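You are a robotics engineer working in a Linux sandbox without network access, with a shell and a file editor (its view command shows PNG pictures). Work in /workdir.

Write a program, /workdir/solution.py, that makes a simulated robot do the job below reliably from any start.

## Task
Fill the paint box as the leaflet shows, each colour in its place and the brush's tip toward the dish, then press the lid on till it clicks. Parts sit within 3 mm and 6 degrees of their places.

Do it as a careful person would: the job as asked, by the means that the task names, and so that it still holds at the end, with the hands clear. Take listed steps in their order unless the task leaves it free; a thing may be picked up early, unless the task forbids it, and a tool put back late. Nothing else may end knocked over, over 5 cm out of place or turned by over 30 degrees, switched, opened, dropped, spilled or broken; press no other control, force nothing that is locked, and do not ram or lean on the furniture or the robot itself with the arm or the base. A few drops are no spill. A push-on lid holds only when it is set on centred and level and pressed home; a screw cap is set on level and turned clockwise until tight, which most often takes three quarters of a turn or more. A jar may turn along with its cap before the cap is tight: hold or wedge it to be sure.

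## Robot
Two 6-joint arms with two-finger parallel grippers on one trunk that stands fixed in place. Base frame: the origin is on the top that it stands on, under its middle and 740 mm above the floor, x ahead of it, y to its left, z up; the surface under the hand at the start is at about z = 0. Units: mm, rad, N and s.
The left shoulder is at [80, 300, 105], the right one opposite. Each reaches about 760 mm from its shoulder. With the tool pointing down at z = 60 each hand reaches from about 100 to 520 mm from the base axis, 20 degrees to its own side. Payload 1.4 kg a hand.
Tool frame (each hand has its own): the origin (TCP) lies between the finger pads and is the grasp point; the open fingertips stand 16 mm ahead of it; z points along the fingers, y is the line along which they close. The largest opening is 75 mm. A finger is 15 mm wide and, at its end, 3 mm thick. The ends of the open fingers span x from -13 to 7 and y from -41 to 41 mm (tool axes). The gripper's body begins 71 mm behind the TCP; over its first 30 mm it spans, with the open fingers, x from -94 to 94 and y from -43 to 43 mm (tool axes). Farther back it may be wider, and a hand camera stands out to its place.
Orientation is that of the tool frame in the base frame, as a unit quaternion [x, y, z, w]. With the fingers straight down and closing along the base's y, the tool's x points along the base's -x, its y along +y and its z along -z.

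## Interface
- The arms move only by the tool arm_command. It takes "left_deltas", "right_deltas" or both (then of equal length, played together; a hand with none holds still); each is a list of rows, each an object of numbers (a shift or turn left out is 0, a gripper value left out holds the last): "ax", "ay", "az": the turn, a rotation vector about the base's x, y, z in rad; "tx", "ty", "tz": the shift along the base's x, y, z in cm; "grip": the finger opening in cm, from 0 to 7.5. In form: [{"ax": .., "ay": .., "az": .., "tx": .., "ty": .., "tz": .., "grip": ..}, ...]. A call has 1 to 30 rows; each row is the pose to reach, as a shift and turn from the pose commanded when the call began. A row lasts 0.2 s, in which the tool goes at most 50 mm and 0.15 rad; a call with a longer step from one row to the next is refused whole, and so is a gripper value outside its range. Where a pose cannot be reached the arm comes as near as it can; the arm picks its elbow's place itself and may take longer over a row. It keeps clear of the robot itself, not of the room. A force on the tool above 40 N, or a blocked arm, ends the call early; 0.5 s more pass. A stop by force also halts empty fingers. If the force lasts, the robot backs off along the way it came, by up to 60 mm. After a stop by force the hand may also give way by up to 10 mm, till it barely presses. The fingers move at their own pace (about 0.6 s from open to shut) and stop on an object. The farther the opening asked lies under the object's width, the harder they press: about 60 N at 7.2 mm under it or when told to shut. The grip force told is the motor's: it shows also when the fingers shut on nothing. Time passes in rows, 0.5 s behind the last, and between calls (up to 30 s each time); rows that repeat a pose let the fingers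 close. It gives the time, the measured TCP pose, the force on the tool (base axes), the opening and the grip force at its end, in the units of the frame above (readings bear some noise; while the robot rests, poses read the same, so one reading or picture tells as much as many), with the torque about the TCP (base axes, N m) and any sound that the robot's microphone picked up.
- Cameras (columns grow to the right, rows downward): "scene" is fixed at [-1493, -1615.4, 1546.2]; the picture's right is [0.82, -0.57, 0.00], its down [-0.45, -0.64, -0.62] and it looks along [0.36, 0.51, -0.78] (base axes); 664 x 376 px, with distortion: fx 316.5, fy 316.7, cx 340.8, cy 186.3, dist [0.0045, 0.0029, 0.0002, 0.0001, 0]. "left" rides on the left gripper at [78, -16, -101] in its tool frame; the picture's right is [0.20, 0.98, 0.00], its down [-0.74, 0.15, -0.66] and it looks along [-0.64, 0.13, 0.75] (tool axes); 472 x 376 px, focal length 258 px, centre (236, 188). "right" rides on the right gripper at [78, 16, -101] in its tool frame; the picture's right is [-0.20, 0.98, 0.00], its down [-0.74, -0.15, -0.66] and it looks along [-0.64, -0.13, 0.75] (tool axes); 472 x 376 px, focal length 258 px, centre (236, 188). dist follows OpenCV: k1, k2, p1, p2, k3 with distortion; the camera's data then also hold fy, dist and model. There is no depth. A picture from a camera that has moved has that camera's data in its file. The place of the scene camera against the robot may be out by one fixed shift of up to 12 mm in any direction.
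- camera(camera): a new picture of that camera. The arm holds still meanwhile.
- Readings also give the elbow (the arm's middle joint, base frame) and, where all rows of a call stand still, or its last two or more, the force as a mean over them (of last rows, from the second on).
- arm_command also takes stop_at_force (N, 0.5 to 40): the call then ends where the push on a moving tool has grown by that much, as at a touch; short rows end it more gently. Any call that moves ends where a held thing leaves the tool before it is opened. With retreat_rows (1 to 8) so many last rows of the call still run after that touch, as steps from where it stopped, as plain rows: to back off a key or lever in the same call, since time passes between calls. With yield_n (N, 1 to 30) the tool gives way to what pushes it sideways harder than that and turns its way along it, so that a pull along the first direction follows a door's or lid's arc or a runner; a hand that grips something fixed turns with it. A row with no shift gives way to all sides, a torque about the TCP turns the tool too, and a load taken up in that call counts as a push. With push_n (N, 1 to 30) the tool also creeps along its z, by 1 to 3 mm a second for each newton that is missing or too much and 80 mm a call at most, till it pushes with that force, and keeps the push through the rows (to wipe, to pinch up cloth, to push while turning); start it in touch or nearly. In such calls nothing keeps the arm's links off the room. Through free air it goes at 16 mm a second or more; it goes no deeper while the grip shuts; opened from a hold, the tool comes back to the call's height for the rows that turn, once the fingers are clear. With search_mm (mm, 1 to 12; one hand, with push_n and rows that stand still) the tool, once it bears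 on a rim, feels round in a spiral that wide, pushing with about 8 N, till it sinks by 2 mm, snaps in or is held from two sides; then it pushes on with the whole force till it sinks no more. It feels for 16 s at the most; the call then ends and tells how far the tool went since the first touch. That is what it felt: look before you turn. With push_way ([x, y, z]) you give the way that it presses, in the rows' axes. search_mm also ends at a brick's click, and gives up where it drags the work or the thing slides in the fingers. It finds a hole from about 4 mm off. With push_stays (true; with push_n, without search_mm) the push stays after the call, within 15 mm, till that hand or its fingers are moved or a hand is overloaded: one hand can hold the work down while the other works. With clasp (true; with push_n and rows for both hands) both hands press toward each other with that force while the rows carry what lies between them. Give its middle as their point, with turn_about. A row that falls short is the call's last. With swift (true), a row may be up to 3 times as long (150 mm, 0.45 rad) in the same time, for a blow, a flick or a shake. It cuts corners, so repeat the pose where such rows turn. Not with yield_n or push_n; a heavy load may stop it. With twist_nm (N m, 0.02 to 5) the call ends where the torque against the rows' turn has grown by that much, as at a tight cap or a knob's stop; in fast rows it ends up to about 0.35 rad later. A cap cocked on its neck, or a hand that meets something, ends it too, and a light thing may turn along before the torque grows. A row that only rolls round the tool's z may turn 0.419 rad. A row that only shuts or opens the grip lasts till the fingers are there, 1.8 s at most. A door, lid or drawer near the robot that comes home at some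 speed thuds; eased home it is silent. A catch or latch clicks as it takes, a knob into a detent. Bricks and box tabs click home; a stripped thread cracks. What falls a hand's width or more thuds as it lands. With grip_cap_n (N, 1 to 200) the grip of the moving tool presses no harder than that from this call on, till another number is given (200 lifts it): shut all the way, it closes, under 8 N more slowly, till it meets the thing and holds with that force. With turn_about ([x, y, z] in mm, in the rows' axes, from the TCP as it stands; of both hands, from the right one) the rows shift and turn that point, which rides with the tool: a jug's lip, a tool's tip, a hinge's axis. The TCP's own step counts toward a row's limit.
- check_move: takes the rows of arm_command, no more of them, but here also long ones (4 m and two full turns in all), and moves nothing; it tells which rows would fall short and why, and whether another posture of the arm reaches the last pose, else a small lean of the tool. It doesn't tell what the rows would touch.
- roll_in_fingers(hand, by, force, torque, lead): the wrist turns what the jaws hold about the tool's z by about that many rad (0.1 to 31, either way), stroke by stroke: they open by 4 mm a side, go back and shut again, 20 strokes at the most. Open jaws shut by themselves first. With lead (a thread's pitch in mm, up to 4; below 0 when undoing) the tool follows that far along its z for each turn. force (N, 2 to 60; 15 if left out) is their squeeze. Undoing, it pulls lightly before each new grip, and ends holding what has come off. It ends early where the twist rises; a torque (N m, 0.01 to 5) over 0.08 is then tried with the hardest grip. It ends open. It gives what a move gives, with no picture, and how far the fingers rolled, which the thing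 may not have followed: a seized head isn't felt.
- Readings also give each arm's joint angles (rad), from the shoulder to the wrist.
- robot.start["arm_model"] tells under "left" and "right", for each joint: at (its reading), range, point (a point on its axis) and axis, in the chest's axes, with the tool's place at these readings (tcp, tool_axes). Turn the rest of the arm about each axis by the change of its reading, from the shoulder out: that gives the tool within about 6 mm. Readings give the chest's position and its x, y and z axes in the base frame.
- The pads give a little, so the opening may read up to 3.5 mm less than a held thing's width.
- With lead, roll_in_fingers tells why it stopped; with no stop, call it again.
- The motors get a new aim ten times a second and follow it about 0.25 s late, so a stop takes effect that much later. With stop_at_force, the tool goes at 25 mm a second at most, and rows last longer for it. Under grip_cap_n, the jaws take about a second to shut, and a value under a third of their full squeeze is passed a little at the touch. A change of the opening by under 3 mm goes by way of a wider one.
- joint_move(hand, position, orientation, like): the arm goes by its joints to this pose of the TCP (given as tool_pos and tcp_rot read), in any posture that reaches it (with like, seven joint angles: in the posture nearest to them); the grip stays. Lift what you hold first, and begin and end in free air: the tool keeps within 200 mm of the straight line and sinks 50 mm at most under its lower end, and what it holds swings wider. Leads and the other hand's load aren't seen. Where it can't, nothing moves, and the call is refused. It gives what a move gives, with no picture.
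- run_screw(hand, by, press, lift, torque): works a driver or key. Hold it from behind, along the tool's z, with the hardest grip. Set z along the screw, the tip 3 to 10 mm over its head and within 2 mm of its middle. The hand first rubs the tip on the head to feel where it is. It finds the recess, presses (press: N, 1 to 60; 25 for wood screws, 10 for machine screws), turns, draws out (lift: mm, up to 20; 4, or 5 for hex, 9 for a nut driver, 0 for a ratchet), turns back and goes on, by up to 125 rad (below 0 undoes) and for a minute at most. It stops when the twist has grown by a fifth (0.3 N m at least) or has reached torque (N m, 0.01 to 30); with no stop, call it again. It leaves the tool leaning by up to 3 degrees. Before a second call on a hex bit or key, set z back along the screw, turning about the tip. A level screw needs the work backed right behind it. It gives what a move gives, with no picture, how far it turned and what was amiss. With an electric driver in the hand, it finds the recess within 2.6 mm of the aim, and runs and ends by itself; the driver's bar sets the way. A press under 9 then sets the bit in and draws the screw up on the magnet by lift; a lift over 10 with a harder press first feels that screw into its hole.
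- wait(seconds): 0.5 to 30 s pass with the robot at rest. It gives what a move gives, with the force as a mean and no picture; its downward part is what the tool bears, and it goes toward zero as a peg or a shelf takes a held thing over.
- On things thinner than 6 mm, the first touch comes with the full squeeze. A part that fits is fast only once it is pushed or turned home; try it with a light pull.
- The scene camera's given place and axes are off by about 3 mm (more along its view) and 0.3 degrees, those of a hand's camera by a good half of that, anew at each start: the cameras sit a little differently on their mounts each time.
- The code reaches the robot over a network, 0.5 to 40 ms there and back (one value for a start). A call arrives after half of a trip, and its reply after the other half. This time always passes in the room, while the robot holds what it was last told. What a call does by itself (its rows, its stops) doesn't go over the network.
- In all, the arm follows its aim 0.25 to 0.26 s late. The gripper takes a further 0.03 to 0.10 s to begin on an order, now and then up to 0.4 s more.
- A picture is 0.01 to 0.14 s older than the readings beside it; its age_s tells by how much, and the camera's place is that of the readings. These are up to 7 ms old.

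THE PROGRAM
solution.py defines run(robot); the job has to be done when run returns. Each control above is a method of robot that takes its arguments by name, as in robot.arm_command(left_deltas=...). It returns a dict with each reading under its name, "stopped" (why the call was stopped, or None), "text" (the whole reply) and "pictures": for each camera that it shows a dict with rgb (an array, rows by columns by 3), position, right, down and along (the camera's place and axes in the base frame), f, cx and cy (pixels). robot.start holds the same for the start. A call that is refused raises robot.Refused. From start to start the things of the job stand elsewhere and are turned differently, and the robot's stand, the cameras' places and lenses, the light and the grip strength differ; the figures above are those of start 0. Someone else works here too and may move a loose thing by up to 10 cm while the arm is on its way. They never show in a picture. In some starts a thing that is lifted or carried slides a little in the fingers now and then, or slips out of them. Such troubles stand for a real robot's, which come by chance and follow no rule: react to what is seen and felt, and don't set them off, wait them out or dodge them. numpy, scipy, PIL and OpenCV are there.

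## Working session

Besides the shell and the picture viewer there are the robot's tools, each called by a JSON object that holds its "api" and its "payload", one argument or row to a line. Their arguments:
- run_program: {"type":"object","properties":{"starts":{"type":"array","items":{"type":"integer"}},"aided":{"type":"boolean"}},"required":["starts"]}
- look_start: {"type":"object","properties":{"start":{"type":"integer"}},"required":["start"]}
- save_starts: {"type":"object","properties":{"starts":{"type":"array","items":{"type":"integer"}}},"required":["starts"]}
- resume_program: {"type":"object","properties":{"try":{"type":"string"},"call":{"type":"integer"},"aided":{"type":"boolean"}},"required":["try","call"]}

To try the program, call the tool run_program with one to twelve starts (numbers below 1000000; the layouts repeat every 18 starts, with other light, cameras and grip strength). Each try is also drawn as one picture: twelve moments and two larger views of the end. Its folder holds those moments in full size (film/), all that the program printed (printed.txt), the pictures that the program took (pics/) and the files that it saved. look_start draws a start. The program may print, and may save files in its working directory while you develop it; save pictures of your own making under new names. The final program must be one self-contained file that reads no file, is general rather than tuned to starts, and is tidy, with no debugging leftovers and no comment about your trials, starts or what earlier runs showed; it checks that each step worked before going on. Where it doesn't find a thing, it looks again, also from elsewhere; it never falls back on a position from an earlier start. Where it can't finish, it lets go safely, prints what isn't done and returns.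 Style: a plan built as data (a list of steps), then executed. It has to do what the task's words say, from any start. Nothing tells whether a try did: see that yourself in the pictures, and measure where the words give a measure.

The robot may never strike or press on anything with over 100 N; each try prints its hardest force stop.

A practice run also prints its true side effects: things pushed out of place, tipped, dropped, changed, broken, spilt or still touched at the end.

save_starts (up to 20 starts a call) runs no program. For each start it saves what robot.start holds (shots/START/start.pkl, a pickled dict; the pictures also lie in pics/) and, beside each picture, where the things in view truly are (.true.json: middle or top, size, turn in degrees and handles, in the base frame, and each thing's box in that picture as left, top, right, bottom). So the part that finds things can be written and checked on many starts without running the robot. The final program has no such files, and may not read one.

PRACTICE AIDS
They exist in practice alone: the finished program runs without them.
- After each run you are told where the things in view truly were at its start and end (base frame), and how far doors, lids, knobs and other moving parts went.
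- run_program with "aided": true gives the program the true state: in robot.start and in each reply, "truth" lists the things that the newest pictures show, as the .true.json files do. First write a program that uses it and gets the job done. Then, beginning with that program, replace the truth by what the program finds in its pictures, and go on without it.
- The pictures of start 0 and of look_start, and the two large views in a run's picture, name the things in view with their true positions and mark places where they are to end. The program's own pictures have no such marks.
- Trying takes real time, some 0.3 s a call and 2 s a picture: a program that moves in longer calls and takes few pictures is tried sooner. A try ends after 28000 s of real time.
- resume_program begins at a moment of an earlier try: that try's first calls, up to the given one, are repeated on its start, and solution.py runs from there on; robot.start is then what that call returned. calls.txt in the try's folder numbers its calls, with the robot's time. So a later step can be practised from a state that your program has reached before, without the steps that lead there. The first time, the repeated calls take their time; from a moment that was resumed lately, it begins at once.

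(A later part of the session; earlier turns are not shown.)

```bash
cd /workdir && wc -l src/*.py dev/*.py && cat src/f_arm.py
```

```text
    88 src/a_geometry.py
   120 src/b_shapes.py
   191 src/c_belief.py
   190 src/d_view.py
   264 src/e_world.py
   197 src/f_arm.py
   222 src/g_planner.py
   313 src/h_job.py
    42 src/i_plan.py
    33 dev/base0.py
    74 dev/base1.py
    14 dev/build.py
    48 dev/cal0.py
    21 dev/cal1.py
    32 dev/cal2.py
    42 dev/cal3.py
   112 dev/collect1.py
     7 dev/data.py
    30 dev/dry.py
     6 dev/ed.py
    23 dev/full.py
    45 dev/geo.py
    33 dev/kin.py
    36 dev/lib.py
    30 dev/mont.py
    68 dev/rec.py
    21 dev/show.py
    10 dev/tn.py
    26 dev/tplan.py
    10 dev/tr.py
    38 dev/truthrun.py
    26 dev/tsurvey.py
   111 dev/v0.py
  2523 total
# ---------------------------------------------------------------- moving an arm

TIP = pose(Z * 14.5)  # the end of the fingers in the tool frame


class Setback(Exception):
    """A try did not work out."""


class Defeat(Exception):
    """The job cannot be finished."""


def drawn_in(q):
    """A posture high over the table that faces the same way."""
    return np.r_[np.clip(q[0], -2, 1.0), -0.1, 1.8, 1.35, 1.57, q[5]]


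class Arm(Hand):
    """Moves are planned in joint readings. Friction keeps each joint behind its command, so the command leads."""

    def __init__(self, robot, belief, side):
        super().__init__(belief, robot.start, side)
        self.robot, self.command, self.reply = robot, self.chain.zero, robot.start
        self.load, self.grasp, self.clicked = None, None, False
        self.friction = 1e-3 * np.array([[8, 19, 17, 13, 11, 12], [5, 14, 16, 12, 12, 12]])  # backward, forward
        self.stuck = np.zeros(6)

    @property
    def q(self):
        return self.linkage.q

    def joints_for(self, T, near=None, margin=0.03):
        """The readings at which the tool truly is at T, or None."""
        if near is None:
            wrist = carry(T, (-45, 0, -165)) - self.chain.points[0]
            bearing = np.arctan2(wrist[1], wrist[0])
            roll = wrap(yaw_of(T[:3, :3] @ DOWN) - bearing)
            if abs(roll) > 2.4 or norm(wrist) > 620:
                return None
            near = np.array([-self.sign * bearing, 0.2, 1.7, 1.2, 1.57, self.sign * roll])
        true = q = self.chain.solve(T @ inverse(self.tool.T), near, -0.2)
        if true is None:
            return None
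        for _ in range(2):
            q = true - self.linkage.causes(q, np.sign(q - self.q)) @ self.linkage.errors
        return q if (q > self.chain.low + margin).all() and (q < self.chain.high - margin).all() else None

    def tool_at(self, q):
        """About where the tool truly is at these readings."""
        return self.chain.reach(q + self.linkage.mix @ self.linkage.errors)[0]

    def overlooks(self, q, points):
        """From 0 to 1: how well the camera would show each point in that posture."""
        x, y, z = (seen := carry(inverse(self.tool_at(q) @ self.camera.T), points)).T
        return (abs(x) < 0.8 * z) * (y > -0.62 * z) * (y < 0.5 * abs(x) - 0.15 * z) * np.clip((500 - norm(seen)) / 200, 0, 1)

    def reached(self, q):
        if q is None:
            raise Setback(f"the {self.side} arm does not reach there")
        return q

    def rows(self, commands):
        origin, rows = self.chain.reach(self.command)[0], []
        for q in commands:
            T = self.chain.reach(q)[0]
            values = np.r_[(T - origin)[:3, 3] / 10, rotvec(T[:3, :3] @ origin[:3, :3].T)]
            rows.append(dict(zip(("tx", "ty", "tz", "ax", "ay", "az"), values.tolist())))
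        return rows

    def allows(self, postures):
        """Whether the robot would go through these postures without meeting itself."""
        rows = self.rows(np.clip(postures, self.chain.low + 0.002, self.chain.high - 0.002))
        try:
            return "fall short" not in self.robot.check_move(**{self.side + "_deltas": rows})["text"]
        except self.robot.Refused:
            return False

    def can_work(self, *postures):
        """Whether the arm can come down through these postures, with some leeway in the last."""
        if any(q is None for q in postures):
            return False
        leeway = np.array([0.01, 0.02, -0.02, -0.015, 0.015, 0])
        return self.allows([*np.linspace(drawn_in(self.q), drawn_in(postures[0]), 3), *postures,
                            postures[-1] + leeway, postures[-1] - leeway])

    def play(self, commands, opening=None):
        """Sends joint commands as rows. False if the robot cut the call short."""
        commands = np.clip(commands, self.chain.low + 0.002, self.chain.high - 0.002)
        for i in range(0, len(commands), 30):
            rows = self.rows(commands[i:i + 30])
            if opening is not None and i == 0:
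                rows[0]["grip"] = float(np.clip(opening, 0, 75)) / 10
            try:
                self.reply = self.robot.arm_command(**{self.side + "_deltas": rows})
            except self.robot.Refused:
                return False
            self.read(self.reply)
            self.clicked |= any(sound in self.reply["text"].partition("heard")[2] for sound in ("snap", "click"))
            if self.reply["stopped"] or any(words in self.reply["text"] for words in ("out of reach", "now the measured")):
                self.command = self.q
                return False
            self.command = commands[i:i + 30][-1]
        return True

    def grip(self, opening):
        self.play([self.command] * 3, opening)

    def lead(self, q, way):
        """How far the command has to lie ahead of joints that go that way (each from -1 to 1)."""
        lead = np.where(way > 0, self.friction[1], self.friction[0])
        lead[1] += 0.016 * (norm(self.chain.reach(q)[0][:2, 3] - self.chain.points[0, :2]) - 260) / 300
        return lead * way

    def move(self, postures, opening=None, pace=40.0, rest=2):
        """Goes through these postures, pace mm a row at most."""
        commands, q = [self.command], self.q
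        for goal in postures:
            way = np.clip((goal - q) / 0.003, -1, 1)
            path = [self.chain.reach(between)[0] for between in np.linspace(q, goal, 5)]
            steps = np.array([offset(a, b) for a, b in zip(path, path[1:])])
            count = int(4 * max(norm(steps[:, :3]).max() / min(pace, 30), norm(steps[:, 3:]).max() / 0.12)) + 1
            commands += [between + self.lead(between, way) for between in np.linspace(q, goal, count + 1)]
            q = goal
        if not self.play(commands[1:] + commands[-1:] * rest, opening):
            raise Setback(f"the {self.side} arm was stopped on its way")

    def nudge(self, change):
        """Moves joints by a little, and learns their friction from where they end."""
        before, way = self.q, np.sign(change)
        goal = before + change + (way - self.linkage.play) * Linkage.PLAY * abs(way) * (1, 0, 0, 1, 1, 1)
        self.stuck *= np.sign(self.stuck) == way
        lead = self.lead(goal, way)
        command = np.where(way, goal + lead + self.stuck, self.idle())
        if not self.play([(self.command + command) / 2] + [command] * 3):
            raise Setback(f"the {self.side} arm was stopped on its way")
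        moved = (self.q - before) * way > np.minimum(0.0015, abs(goal - before) / 2)
        self.stuck = np.where(moved, 0, np.clip(self.stuck + 0.002 * way, -0.012, 0.012))
        learnt = self.friction + 0.4 * moved * np.clip((command - self.q - lead) * way, -0.004, 0.004) * [way < 0, way > 0]
        self.friction = np.clip(learnt, 0.003, 0.03)

    def glide(self, T, opening=None, pace=15.0, rest=2):
        """Takes the tool straight to T."""
        start, postures = self.tool.pose(), [self.q]
        step = offset(start, T)
        for share in np.linspace(0, 1, int(norm(step[:3]) / 30) + 2)[1:]:
            postures.append(self.reached(self.joints_for(nudged(start, step * share), postures[-1], 0)))
        self.move(postures[1:], opening, pace, rest)

    def miss(self, point, goal):
        """From a frame on the tool to its goal: the shift and turn, and how each joint acts on them, in base axes."""
        now = self.tool.pose() @ point
        axes = block_diag(now[:3, :3], now[:3, :3])
        return axes @ offset(now, goal), axes @ adjoint(inverse(self.tool.T @ point)) @ self.linkage.steps

    def aim(self, point, goal):
        """The change of the shoulder and the wrist that takes a frame on the tool to its goal, and its effects."""
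        miss, steps = self.miss(point, goal)
        change = np.zeros(6)
        change[[1, 3, 4, 5]] = np.linalg.solve(steps[np.ix_([0, 1, 2, 5], [1, 3, 4, 5])], miss[[0, 1, 2, 5]])
        return change, steps

    def trim(self, point, goal, above=0.0, across=0.5, height=1.0, turn=0.01):
        """Brings a frame on the tool to where the shoulder alone would lower it by above onto its goal.

        The wrist does the fine work, since the big joints move in jerks.
        """
        for _ in range(12):
            change, steps = self.aim(point, goal)
            change[1] += above / steps[2, 1]
            matters = (norm(steps[:2].T) * abs(change) > across) | (abs(steps[5] * change) > turn)
            matters[1] = abs(steps[2, 1] * change[1]) > height
            if not matters.any():
                break
            self.nudge(np.clip(change, -0.05, 0.05) * matters)

    def lower(self, depth):
        """Goes down by the shoulder alone, which keeps the aim. If blocked, it presses with about 1 N a mm."""
        steps = self.miss(TIP, np.eye(4))[1]
        change = np.eye(6)[1] * depth / -steps[2, 1]
        start = np.where(change, self.q + self.lead(self.q, np.sign(change)), self.idle())
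        self.play([*np.linspace(start, start + change, 5), start + change])

    def press(self, force):
        """Presses straight down, ever harder, till there is a click or that force is reached; then eases off."""
        T, commands = self.chain.reach(self.command)[0], [self.command]
        for depth in range(8, 70, 4):
            commands.append(self.reached(self.chain.solve(pose(-Z * depth) @ T, commands[-1])))
            if not self.play(commands[-1:] * 4):
                return
            if self.clicked or self.reply[self.side + "_wrist_force"][2] > force:
                break
        self.play(np.linspace(commands[-1], commands[0], 6))

    def idle(self):
        """A command under which no joint moves."""
        return self.q + np.clip(self.command - self.q, -self.friction[0] / 2, self.friction[1] / 2)
```

```bash
cd /workdir && cat src/g_planner.py
```

```text
# ---------------------------------------------------------------- choosing grasps and ways

HOVER = 45.0  # how high over a grasp the hand arrives
DETOUR = 3.0  # the cost of setting a thing down to take it anew
POST = 62.0  # the radius of the trunk's foot

# Where the fingertips go on each kind (along it, and how high), and how far they open to let go.
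HOLDS = {RAIL: (0, 3.9, 10), PAN: (0, 5.5, 10), DISH: (0, 5.5, 7), BRUSH: (-14, 2.0, 4.5), LID: (0, 7.0, 16)}
LEANS = (0, 7, -7, 15, -15, 25, -25, 35, -35, 45)  # degrees about the line along which the fingers close


@dataclass
class Grasp:
    T: np.ndarray  # the tool in the thing's frame
    width: float
    cost: float
    square: bool  # the fingers meet the thing's sides flat
    exact: bool  # good enough to set the thing into its place


@dataclass
class Carriage:
    arm: Arm
    grasp: Grasp
    opening: float
    stops: list  # the poses of the thing at which it is taken and left
    cost: float


def raised(T, height):
    return pose(Z * height) @ T


def grasps(kind):
    """Grasps from above. A small thing in a tight spot can also be taken off its middle, or askew."""
    middle, height, _ = HOLDS[kind]
    small = kind in (PAN, DISH)
    shifts = {0: 0, **({5: 1.6, -5: 1.6, 9: 3, -9: 3} if small else {35: 2.5, -35: 2.5} if kind is not BRUSH else {})}
    manners = [(shift, lean, 0, 0) for shift in shifts for lean in LEANS]
    manners += [(0, lean, roll, twist) for lean in LEANS[5:] for roll in (0, 12, -12) for twist in (0, 20, -20)
                if small and (roll or twist)]
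    for (shift, lean, roll, twist), quarter in itertools.product(manners, range(0, 4, 1 if small else 2)):
        width, square = kind.size[1 - quarter % 2], not (roll or twist)
        cost = shifts[shift] + abs(lean) / 10 + abs(roll) / 12 + abs(twist) / 10
        exact = abs(lean) <= 25 if kind is LID else abs(lean) <= 15 and not shift and not (kind is PAN and quarter % 2)
        lean, roll, yaw = np.radians((lean, roll, 90 * quarter + twist))
        z = height + 3 * abs(lean) + width / 4 * abs(roll)
        T = flat(middle, 0, z, yaw) @ pose(X * shift, rot(X * roll) @ rot(-Y * lean) @ DOWN) @ inverse(TIP)
        yield Grasp(T, width, cost, square, exact)


def hand_points(gap):
    """Points on the fingers, and on the rest of the hand, in the tool frame."""
    levels = ((14.5, -7, 3), (9, -11, 3.8), (3, -15, 4.6), (-5, -20, 5.8), (-15, -27, 7))  # z, back edge, thickness
    finger = np.vstack([grid(np.linspace(back, 7, 8), (0, thick), [z]) for z, back, thick in levels]) + Y * gap / 2
    body = np.r_[grid((-60, 8), (-gap / 2 - 24, gap / 2 + 24), (-54, -75)), grid((-94, -45), (-45, 0, 45), (-71, -130, -200)),
                 grid((60, 100), (-40, 0, 40), (-82, -125))]
    return np.r_[finger, finger * (1, -1, 1)], body


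class Planner:
    def __init__(self, world, arms):
        self.world, self.arms = world, arms

    def room(self, points, *ignored):
        """The least distance of these points from the things and from the trunk's foot."""
        gaps = [np.maximum(norm(points[:, :2]) - POST, points[:, 2] - 40)]
        for thing in self.world.others(*ignored):
            if thing.kind is LEAFLET:
                x, y, z = carry(inverse(thing.pose() @ SHEET), points).T
                gaps.append(np.max([abs(x) - 210, y - 305, z], 0) - 5)
            else:
                beside = abs(thing.distance(points) + 2) - 2 if thing.kind is TRAY else thing.distance(points)
                gaps.append(np.maximum(beside, points[:, 2] - thing.pose()[2, 3] - thing.kind.size[2]))
        return np.min(gaps)

    def clearance(self, T, gap, *ignored):
        """How much room the hand has with the tool at T. Its body is to keep 10 mm more."""
        fingertips, body = (carry(T, points) for points in hand_points(gap))
        return min(self.room(fingertips, *ignored), self.room(body, *ignored) - 10, body[:, 2].min() - 10)

    @staticmethod
    def strain(arm, T):
        """How near the arm is to its limits at T and on the way down to it."""
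        low = arm.joints_for(T, margin=0.1)
        high = None if low is None else arm.joints_for(raised(T, 25), low, 0.02)
        if high is None:
            return np.inf
        spare = np.minimum(low - arm.chain.low, arm.chain.high - low).min()
        radius = norm(carry(T, (-45, 0, -100))[:2] - arm.chain.points[0, :2])
        return 12 * max(0.25 - spare, 0) + 3 * max(0.8 - low[2], 0) + max(200 - radius, 0) / 25

    @staticmethod
    def hover(arm, T, height=HOVER):
        """The joints over the tool pose T, or None. Far out, the hand has to lean for that."""
        tip = (T @ TIP)[:3, 3]
        axis = unit(np.cross(tip - arm.chain.points[0], Z))
        for lean in np.arange(0, 0.8, 0.05):
            q = arm.joints_for(pose(tip + Z * height, rot(axis * lean) @ T[:3, :3]) @ inverse(TIP))
            if q is not None:
                return q
        return None

    def opening(self, thing, grasp):
        """The cost and the width of the opening with which the fingers best pass between the thing and its neighbours."""
        def risk(room):
            return 6 * np.exp(-max(room, 0) / 1.3) + 2 * max(-room, 0)

        T, ignored = thing.pose() @ grasp.T, [thing, *self.world.beneath(thing)]
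        return min((risk(spare / 2) + risk(self.clearance(T, grasp.width + spare, *ignored)), grasp.width + spare)
                   for spare in (16, 12, 9, 7, 5))

    def pickups(self, thing, limit):
        """The ways to take hold of the thing."""
        for arm, grasp in itertools.product(self.arms, grasps(thing.kind)):
            strain = self.strain(arm, thing.pose() @ grasp.T) if grasp.cost < limit else np.inf
            if strain < np.inf:
                risk, opening = self.opening(thing, grasp)
                yield Carriage(arm, grasp, opening, [thing.pose()], grasp.cost + strain + risk)

    def onward(self, thing, carriages, targets):
        """These carriages, each continued to each of the targets that it reaches."""
        flush = [other for other in self.world.others() if other is thing or other.kind in (BOX, RAIL)]
        for carriage, target in itertools.product(carriages, targets):
            strain = self.strain(carriage.arm, target @ carriage.grasp.T)
            if strain < np.inf:
                room = self.clearance(target @ carriage.grasp.T, carriage.grasp.width + 6, *flush)
                yield replace(carriage, stops=carriage.stops + [target], cost=carriage.cost + 1.5 * strain + max(2 - room, 0))

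    def cheapest(self, carriages, limit=30.0):
        """The cheapest of the carriages in which the arm keeps clear of the robot."""
        for carriage in sorted(carriages, key=lambda carriage: carriage.cost):
            arm, tools = carriage.arm, [stop @ carriage.grasp.T for stop in carriage.stops]
            if carriage.cost < limit and all(arm.can_work(self.hover(arm, T), arm.joints_for(T)) for T in tools):
                return carriage
        return None

    def endings(self, thing, targets):
        """The ways to set the thing onto one of the targets."""
        holds = [Carriage(arm, grasp, 0, [], grasp.cost) for arm in self.arms for grasp in grasps(thing.kind) if grasp.exact]
        return list(self.onward(thing, holds, targets))

    def fetch(self, thing, targets):
        """A carriage to one of the targets, or only a pickup where the thing is better taken anew from elsewhere."""
        for limit in (1.55, 30.0):
            pickups = list(self.pickups(thing, limit))
            if first := self.cheapest(pickups, limit):
                break
        last = self.cheapest(self.endings(thing, targets))
        if not first or not last:
            raise Setback(f"no arm reaches the {thing.name}" + ("'s place" if first else ""))
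        exact = [pickup for pickup in pickups if pickup.grasp.exact and tilt_of(thing.pose()) < 0.1]
        return self.cheapest(self.onward(thing, exact, targets), first.cost + last.cost + DETOUR) or first

    def free_spots(self, thing, bases):
        """Poses on the bare table, the nearest to easy reach from these arm bases first."""
        spots = grid(np.arange(100, 480, 10), np.arange(-300, 560, 10), [0], np.arange(12) * np.pi / 6)
        x, y = np.array(thing.kind.size[:2]) / 2
        turned = np.array([carry(flat(0, 0, 0, yaw), patch(x, y, 0, 15)) for yaw in spots[:12, 3]])
        points = spots[:, None, :3] + np.tile(turned, (len(spots) // 12, 1, 1))
        room = np.min([other.distance(points).min(1) for other in self.world.others(thing)], 0)
        room = np.minimum(room, norm(spots[:, :2]) - 130)
        cost = np.maximum(30 - room, 0) * 4 + np.where(room < 12, np.inf, 0)
        cost += np.max([abs(norm(spots[:, :2] - base[:2]) - 280) for base in bases], 0)
        for _ in range(5):
            if cost.min() < np.inf:
                here = norm(spots[:, :2] - spots[cost.argmin(), :2])
                yield [flat(*spot) for spot in spots[(here == 0) & (cost < np.inf)]]
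                cost[here < 50] = np.inf

    def relay(self, thing, held, targets):
        """A pose on the bare table that the held thing can be left at, to be brought to one of the targets from there."""
        ends = sorted(self.endings(thing, targets), key=lambda end: end.cost)
        last = self.cheapest(ends) or held
        ends = [end for end in ends if end.arm is last.arm and end.cost >= last.cost][:4] or [held]
        found = []
        for spots in self.free_spots(thing, [held.arm.chain.points[0], last.arm.chain.points[0]]):
            for carriage in self.onward(thing, [held], spots):
                carriage.cost += min(end.cost + self.strain(end.arm, carriage.stops[0] @ end.grasp.T) for end in ends)
                found.append(replace(carriage, cost=carriage.cost + len(found) / 100))
        best = self.cheapest(found)
        if not best:
            raise Setback(f"there is no free spot for the {thing.name}")
        return best.stops[0]

    def above(self, arm, T, yaws, height):
        """The easiest posture with the fingertips that high over T and the hand turned by one of these yaws."""
        tools = [flat(*T[:3, 3], yaw_of(T) + yaw) @ pose(axes=DOWN) @ inverse(TIP) for yaw in yaws]
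        postures = [q for q in (self.hover(arm, tool, height) for tool in tools) if q is not None]
        return next((q for q in sorted(postures, key=lambda q: abs(q[5])) if arm.can_work(q)), None)

    def room_at(self, arm, q):
        """How much room the hand and its load have in that posture, when passing over the table."""
        T = arm.tool_at(q)
        least = min(self.clearance(T, arm.gap, arm.load), (T @ TIP)[2, 3] - 28)
        if not arm.load:
            return least
        x, y, _ = arm.load.kind.size
        underside = carry(T @ arm.load.T, ring(x / 2, y / 2, 0, 25))
        return min(least, self.room(underside, arm.load), underside[:, 2].min() - 15)

    def way(self, arm, goal):
        """Postures that lead to the goal, clear of the robot and with the most room for the hand and its load."""
        def backed_off(q):
            behind = arm.joints_for(arm.tool_at(q) @ pose(-70 * Z), q)
            return q if behind is None else behind

        def merit(way):
            postures = [q for a, b in zip([arm.q] + way, way) for q in np.linspace(a, b, int(abs(b - a).max() / 0.12) + 3)[1:]]
            room = min(self.room_at(arm, q) for q in postures)
            return room - 1000 * (not arm.allows(postures[::len(postures) // 30 + 1]))

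        here, there = drawn_in(arm.q), drawn_in(goal)
        ahead = [np.r_[0, here[1:]], np.r_[0, there[1:]]]
        ways = [[goal], [(here + there) / 2, goal], [here, there, goal], [here, *ahead, there, goal],
                [backed_off(arm.q), here, *ahead, there, backed_off(goal), goal]]
        merits = []
        for way in ways:
            merits.append(merit(way) - len(merits) / 2)
            if merits[-1] > 8:
                break
        return ways[np.argmax(merits)]
```

```bash
cd /workdir && cat src/h_job.py src/i_plan.py
```

```text
# ---------------------------------------------------------------- the skills

PARK = np.array([-0.6, -0.3, 2.0, 1.4, 1.57, 0.0])
# Postures from which a hand camera looks down on the table, and more of them for what these do not show.
LOOKOUTS = [(turn, -0.1, 1.9, 1.25, 0.7, 1.8) for turn in (-1.3, -0.85, -0.4, 0.05, 0.5)] \
    + [(turn, -0.5, 2.1, 1.45, 0.7, 1.3) for turn in (0.0, -0.8)] \
    + [(turn, -0.1, 1.9, 1.3, 2.44, -1.5) for turn in (0.6, -0.1)]
MORE_LOOKOUTS = [(turn, -0.35, 1.95, 1.5, 1.57, roll) for turn in (-1.5, -0.9, -0.3, 0.3, 0.9) for roll in (-2, 0, 2)] \
    + [(turn, 0.2, 1.5, 1.5, 1.57, 0) for turn in (-1.2, -0.6, 0, 0.6, 1.1)]
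TRIES = 12
DITHERS = np.array([(0, 0, 0), (0, 0, 0), (0.6, 0, 0), (-0.6, 0, 0), (0, 0.6, 0), (0, -0.6, 0)])


class Worker:
    def __init__(self, robot):
        belief = Belief()
        self.robot, self.world = robot, World(belief)
        self.arms = [Arm(robot, belief, side) for side in ("left", "right")]
        self.planner = Planner(self.world, self.arms)
        self.things, self.box, self.done = self.world.things, self.world.things["box"], []

    # ---- getting about

    def travel(self, arm, goal, opening=None):
        """Takes the arm to a posture in free air, with the other arm out of the way."""
        for other in self.arms:
            if other is not arm and abs(other.q - PARK).max() > 0.15:
                other.move(self.planner.way(other, PARK), rest=0)
        arm.move(self.planner.way(arm, np.array(arm.reached(goal))), opening)

    def rise(self, arm):
        """Lifts the hand straight up, clear of all that lies on the table."""
        T = arm.tool.pose()
        missing = HOVER + 7 - (T @ TIP)[2, 3]
        if missing > 8:
            arm.move([arm.reached(self.planner.hover(arm, T, height)) for height in np.linspace(0, missing, 4)[1:]], pace=8)

    # ---- looking

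    def snap(self, arm):
        return View(self.robot.camera(camera=arm.side)["pictures"][arm.side], arm)

    def look(self, arm):
        """Takes a picture and corrects the belief by it. Gives the things that it shows where they were believed."""
        view = self.snap(arm)
        seen = {thing: self.world.follow(view, thing) for thing in self.world.others()}
        if seen.get(arm.load) is False:
            arm.load.loosen((2, 0.2, 1.5, 0.005, 0.08, 0.005))  # it may have slid in the fingers
            seen[arm.load] = self.world.follow(view, arm.load)
        return [thing for thing in seen if seen[thing]]

    def confirm(self, arm, thing):
        """Looks, and makes sure that the thing, or something in it, is where it was."""
        if not any(seen.within(thing) for seen in self.look(arm)):
            thing.known = False
            raise Setback(f"the {thing.name} is not where it was")

    def survey(self):
        for arm in self.arms:
            self.world.sight_fingers(View(self.robot.start["pictures"][arm.side], arm))
        views = []
        for arm in self.arms[::-1]:
            for lookout in LOOKOUTS:
                self.travel(arm, lookout, 0 if arm.gap > 5 else None)
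                views.append(self.snap(arm))
            self.world.sight_fingers(views[-len(LOOKOUTS)])
        now = [(arm.q, arm.linkage.play) for arm in self.arms]
        self.world.calibrate(views)
        for thing in self.things.values():
            if thing.kind is not REST:
                self.world.discover(thing, views)
        for arm, joints in zip(self.arms, now):
            arm.place(*joints)
        brush, rest = self.things["brush"], self.things["rest"]
        rest.T, rest.known = flat(*carry(brush.T, -22 * X)[:2], 0, yaw_of(brush.T)), brush.known

    def search(self, thing):
        """Looks for a thing from one lookout after another, first around the place where it last was."""
        cells = grid(*(np.arange(*ends, 20) for ends in AREA.T), [10])
        chances = np.exp(-(norm(cells - thing.pose()[:3, 3]) / 90) ** 2) * thing.pose()[:2, 3].any() + 1e-3
        lookouts = [(arm, q, arm.overlooks(q, cells)) for arm in self.arms for q in np.array(LOOKOUTS + MORE_LOOKOUTS)
                    if self.planner.room_at(arm, q) > 5]
        for _ in range(min(len(lookouts), 24)):
            arm, q, sight = lookouts.pop(np.argmax([chances @ sight for _, _, sight in lookouts]))
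            if arm.can_work(q):
                self.travel(arm, q, 0 if arm.gap > 5 and not arm.load else None)
                view = self.snap(arm)
                for other in self.world.others():
                    if not other.within(thing):
                        self.world.follow(view, other)
                if any(self.world.discover(thing, [view], askew) for askew in (False, True)):
                    return
                chances *= 1 - 0.7 * sight
        raise Defeat(f"the {thing.name} is nowhere to be seen")

    # ---- taking and leaving

    def pick(self, thing, carriage):
        arm, grasp = carriage.arm, carriage.grasp
        self.travel(arm, self.planner.hover(arm, thing.pose() @ grasp.T), carriage.opening)
        self.confirm(arm, thing)
        risk, opening = self.planner.opening(thing, grasp)
        if risk > carriage.cost + 1.5:
            raise Setback(f"there is too little room beside the {thing.name}")
        arm.glide(raised(thing.pose() @ grasp.T, 18), opening if abs(opening - arm.gap) > 1 else None)
        self.confirm(arm, thing)
        arm.glide(raised(thing.pose() @ grasp.T, 0.5), pace=6)
        arm.trim(TIP, thing.pose() @ grasp.T @ TIP, across=0.8, height=0.7)
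        self.look(arm)
        arm.grip(grasp.width - 6)
        if not -4.5 < arm.gap - grasp.width < (1.5 if grasp.square else grasp.width / 2):
            arm.grip(max(opening, arm.gap + 5))
            thing.known = False
            raise Setback(f"the {thing.name} is not between the fingers")
        self.take_over(arm, thing, grasp)
        self.rise(arm)

    @staticmethod
    def take_over(arm, thing, grasp):
        """The shut fingers centre the thing and turn its sides flat to them."""
        thing.attach(arm.tool)
        squared = np.array([0, 1, 0, 1, 0, 1] if abs(grasp.T[1, 1]) > 0.7 else [1, 0, 0, 0, 1, 1])
        thing.T = nudged(inverse(grasp.T), offset(inverse(grasp.T), thing.T) * (1 - squared))
        thing.loosen((0.3, 0.3, 0.2, 0.01, 0.01, 0.01), keep=1 - squared)
        arm.load, arm.grasp = thing, grasp

    def release(self, arm):
        thing = arm.load
        arm.play([arm.idle()] * 2)
        thing.attach(None)
        arm.grip(max(arm.gap, arm.grasp.width) + HOLDS[thing.kind][2])
        arm.load = arm.grasp = None
        self.rise(arm)

    def set_aside(self, arm, targets):
        """Leaves the load on the bare table, where it is easy to bring to one of the targets from."""
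        thing = arm.load
        spot = self.planner.relay(thing, Carriage(arm, arm.grasp, 0, [], 0), targets)
        self.travel(arm, self.planner.hover(arm, spot @ arm.grasp.T))
        self.look(arm)
        arm.glide(raised(spot @ arm.grasp.T, 3), pace=10)
        arm.lower(5)
        self.release(arm)
        self.world.lay(thing, *thing.T[:2, 3], yaw_of(thing.T), askew=False)
        self.confirm(arm, thing)

    def recover(self):
        """After a setback: notes what has left the fingers, and lifts the hands."""
        for arm in self.arms:
            arm.play([arm.idle()] * 3)
            if arm.load and arm.gap < arm.grasp.width - 4.5:
                arm.load.attach(None)
                arm.load.known, arm.load, arm.grasp = False, None, None
            with suppress(Setback):
                self.rise(arm)

    # ---- fitting a part

    def lift_of(self, step):
        """How far the part's highest corner stands over its seat, or infinity if the part is elsewhere."""
        part = self.things[step.part]
        corners = ring(*np.divide(part.kind.size[:2], 2), 0, np.inf)
        for seat in step.seats(self.things):
            shifts = carry(inverse(seat) @ part.pose(), corners) - corners
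            if part.known and norm(shifts[:, :2]).max() < 2.5:
                return shifts[:, 2].max()
        return np.inf

    def line_up(self, arm, rim):
        """Brings the load to just over the pose rim(), by eye."""
        part, turn = arm.load, 0.3 / arm.load.kind.size[0]
        for _ in range(3):
            arm.trim(part.T, rim(), above=2.2, across=0.22, height=0.8, turn=turn)
            self.look(arm)
            change, steps = arm.aim(part.T, rim())
            miss = steps[:, 3:] @ change[3:]
            if norm(miss[:2]) < 0.35 and abs(miss[5]) < 1.5 * turn:
                break

    def insert(self, arm, step, target):
        """Lowers the load into its place. Where it lands on the rim, it is lifted and aimed anew."""
        part, holder = arm.load, self.things[step.holder]
        seat = inverse(holder.pose()) @ target

        def over(height, shift=0 * Z):
            return holder.pose() @ pose(Z * height + shift) @ seat

        def height():
            return (inverse(over(0)) @ part.pose())[2, 3]

        aside = pose(Y * 55 * arm.sign * (part.kind is LID))  # the lid hides what is under it
        self.travel(arm, self.planner.hover(arm, over(0) @ inverse(part.T) @ aside))
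        self.confirm(arm, self.box)
        arm.glide(over(20) @ inverse(part.T) @ aside)
        self.confirm(arm, self.box)
        if part.kind is LID:
            arm.glide(over(20) @ inverse(part.T))
        arm.glide(over(step.depth + 4) @ inverse(part.T), pace=5)
        for dither in DITHERS:
            self.line_up(arm, lambda: over(step.depth, dither))
            arm.lower(height() + 2)
            arm.tool.loosen((0.2, 0.2, 0.1, 0.001, 0.001, 0.002))
            self.box.loosen((0.4, 0.4, 0, 0, 0, 0.003))
            part.loosen((0.1, 0.1, 0.1, 0.005, 0.01, 0.005))
            self.look(arm)
            if height() < step.depth - 1.5:
                return
            arm.lower(-3)
        arm.grasp = replace(arm.grasp, exact=False)
        raise Setback(f"the {part.name} does not go into its place")

    def inspect(self, arm, step):
        """Looks at a part from where the hand is and from the side. If it lies in its seat, it is the holder's."""
        part, holder = self.things[step.part], self.things[step.holder]
        part.assume(holder, flat(*step.seat), part.play(1.5))
        self.look(arm)
        side = self.planner.above(arm, part.pose(), (np.pi / 2, -np.pi / 2), 60)
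        if side is not None:
            self.travel(arm, side)
        part.known = part in self.look(arm)
        if self.lift_of(step) > 2.2:
            part.attach(None)
            raise Setback(f"the {part.name} does not lie flat in its place")
        part.assume(holder, flat(*part.T[:2, 3], step.seat[2], yaw_of(part.T)), part.play(0.3))

    def over_box(self, T, yaws, height):
        """Takes a hand, shut, to that height over a pose on the box."""
        for arm in sorted(self.arms, key=lambda arm: abs(norm(T[:2, 3] - arm.chain.points[0, :2]) - 260)):
            posture = self.planner.above(arm, T, yaws, height)
            if posture is not None:
                self.travel(arm, posture, 0)
                self.confirm(arm, self.box)
                return arm
        raise Setback("no arm reaches over the box")

    def bring(self, step):
        """Gets the part into a hand that can set it into its place. Gives that arm and the pose to set it to."""
        part = self.things[step.part]
        for _ in range(3):
            seats = step.seats(self.things)
            if arm := next((arm for arm in self.arms if arm.load), None):
                holds = [Carriage(arm, arm.grasp, 0, [], 0)] * arm.grasp.exact
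                if carriage := self.planner.cheapest(self.planner.onward(part, holds, seats), 2 * DETOUR):
                    return arm, carriage.stops[0]
            else:
                carriage = self.planner.fetch(part, seats)
                self.pick(part, carriage)
                arm = carriage.arm
                if len(carriage.stops) > 1:
                    return arm, carriage.stops[1]
            self.set_aside(arm, seats)
        raise Setback(f"no hand gets a good hold of the {part.name}")

    # ---- the plan's skills: each is one try, which ends in a Setback unless its result is seen or heard

    def put_in(self, step):
        part, rail = self.things[step.part], self.things["rail"]
        if not part.parent and self.lift_of(step) < 1.5:
            arm = self.over_box(part.pose(), (0, np.pi), HOVER)
        else:
            arm, target = self.bring(step)
            self.insert(arm, step, target)
            self.release(arm)
            self.box.loosen((2, 2, 0, 0, 0, 0.02))
            rail.loosen(rail.play(0.2))
        self.inspect(arm, step)

    def review(self, step):
        """Makes sure that what was put in is still in place. What is not, is to be done again."""
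        arm = self.over_box(self.things[step.part].pose(), (np.pi / 2, -np.pi / 2), 80)
        seen = self.look(arm)
        for earlier in [earlier for earlier in self.done if self.things[earlier.part] not in seen]:
            self.done.remove(earlier)
            self.inspect(arm, earlier)
            self.done.append(earlier)

    def press_home(self, step):
        lid = self.things[step.part]
        arm = self.over_box(lid.pose(), np.arange(4) * np.pi / 2, HOVER + 10)
        arm.glide(raised(arm.tool.pose(), lid.pose()[2, 3] + LID.size[2] + 2 - (arm.tool.pose() @ TIP)[2, 3]), pace=6)
        arm.press(33)
        self.box.loosen((2, 2, 0, 0, 0, 0.02))
        self.rise(arm)
        if not arm.clicked:
            raise Setback("the lid has not clicked")

    # ---- working through a plan

    def carry_out(self, plan):
        self.survey()
        setbacks = Counter()
        while step := next((step for step in plan if step not in self.done), None):
            try:
                for thing in (self.box, self.things[step.part]):
                    if not thing.known:
                        self.search(thing)
                step.skill(self, step)
                self.done.append(step)
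            except Setback as setback:
                setbacks[step] += 1
                if setbacks[step] == TRIES:
                    raise Defeat(setback) from setback
                self.recover()

    def withdraw(self):
        """Sets down what is still held and takes the hands away."""
        self.recover()
        for arm in sorted(self.arms, key=lambda arm: not arm.load):
            with suppress(Setback):
                if arm.load:
                    self.set_aside(arm, [])
            with suppress(Setback):
                self.travel(arm, PARK)
# ---------------------------------------------------------------- the plan


@dataclass(frozen=True)
class Step:
    skill: callable
    part: str
    holder: str = None
    seat: tuple = None  # where the part ends, in the holder's frame
    depth: float = None  # how far it sinks into the holder

    def seats(self, things):
        """The poses in which the part is in its place."""
        turns = np.arange(0, 6, things[self.part].kind.period)
        return [things[self.holder].pose() @ flat(*self.seat, turn) for turn in turns]


# As the leaflet shows them, from the far end of the rail to the end by the dish.
ORDER = "yellow", "orange", "red", "pink", "purple", "blue", "teal", "green", "brown", "black"

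PLAN = [
    Step(Worker.put_in, "rail", "box", (-17.55, 7.5, 6.8), 4.0),
    *(Step(Worker.put_in, paint, "rail", (x, 0, 3.0), 5.0) for paint, x in zip(ORDER, SLOTS)),
    Step(Worker.put_in, "brush", "box", (-29.0, -15.4, 6.6), 4.2),
    Step(Worker.put_in, "dish", "box", (98.85, 0, 6.6), 4.2),
    Step(Worker.review, "box"),
    Step(Worker.put_in, "lid", "box", (0, 0, 7.0), 4.0),
    Step(Worker.press_home, "lid"),
]


def run(robot):
    worker = Worker(robot)
    try:
        worker.carry_out(PLAN)
    except (Defeat, Setback) as reason:
        left = [f"{step.skill.__name__.replace('_', ' ')} {step.part}" for step in PLAN if step not in worker.done]
        print(f"Stopped, as {reason}. Not done: {', '.join(left)}.")
    else:
        print("The paint box is filled and its lid has clicked shut.")
    finally:
        worker.withdraw()
```

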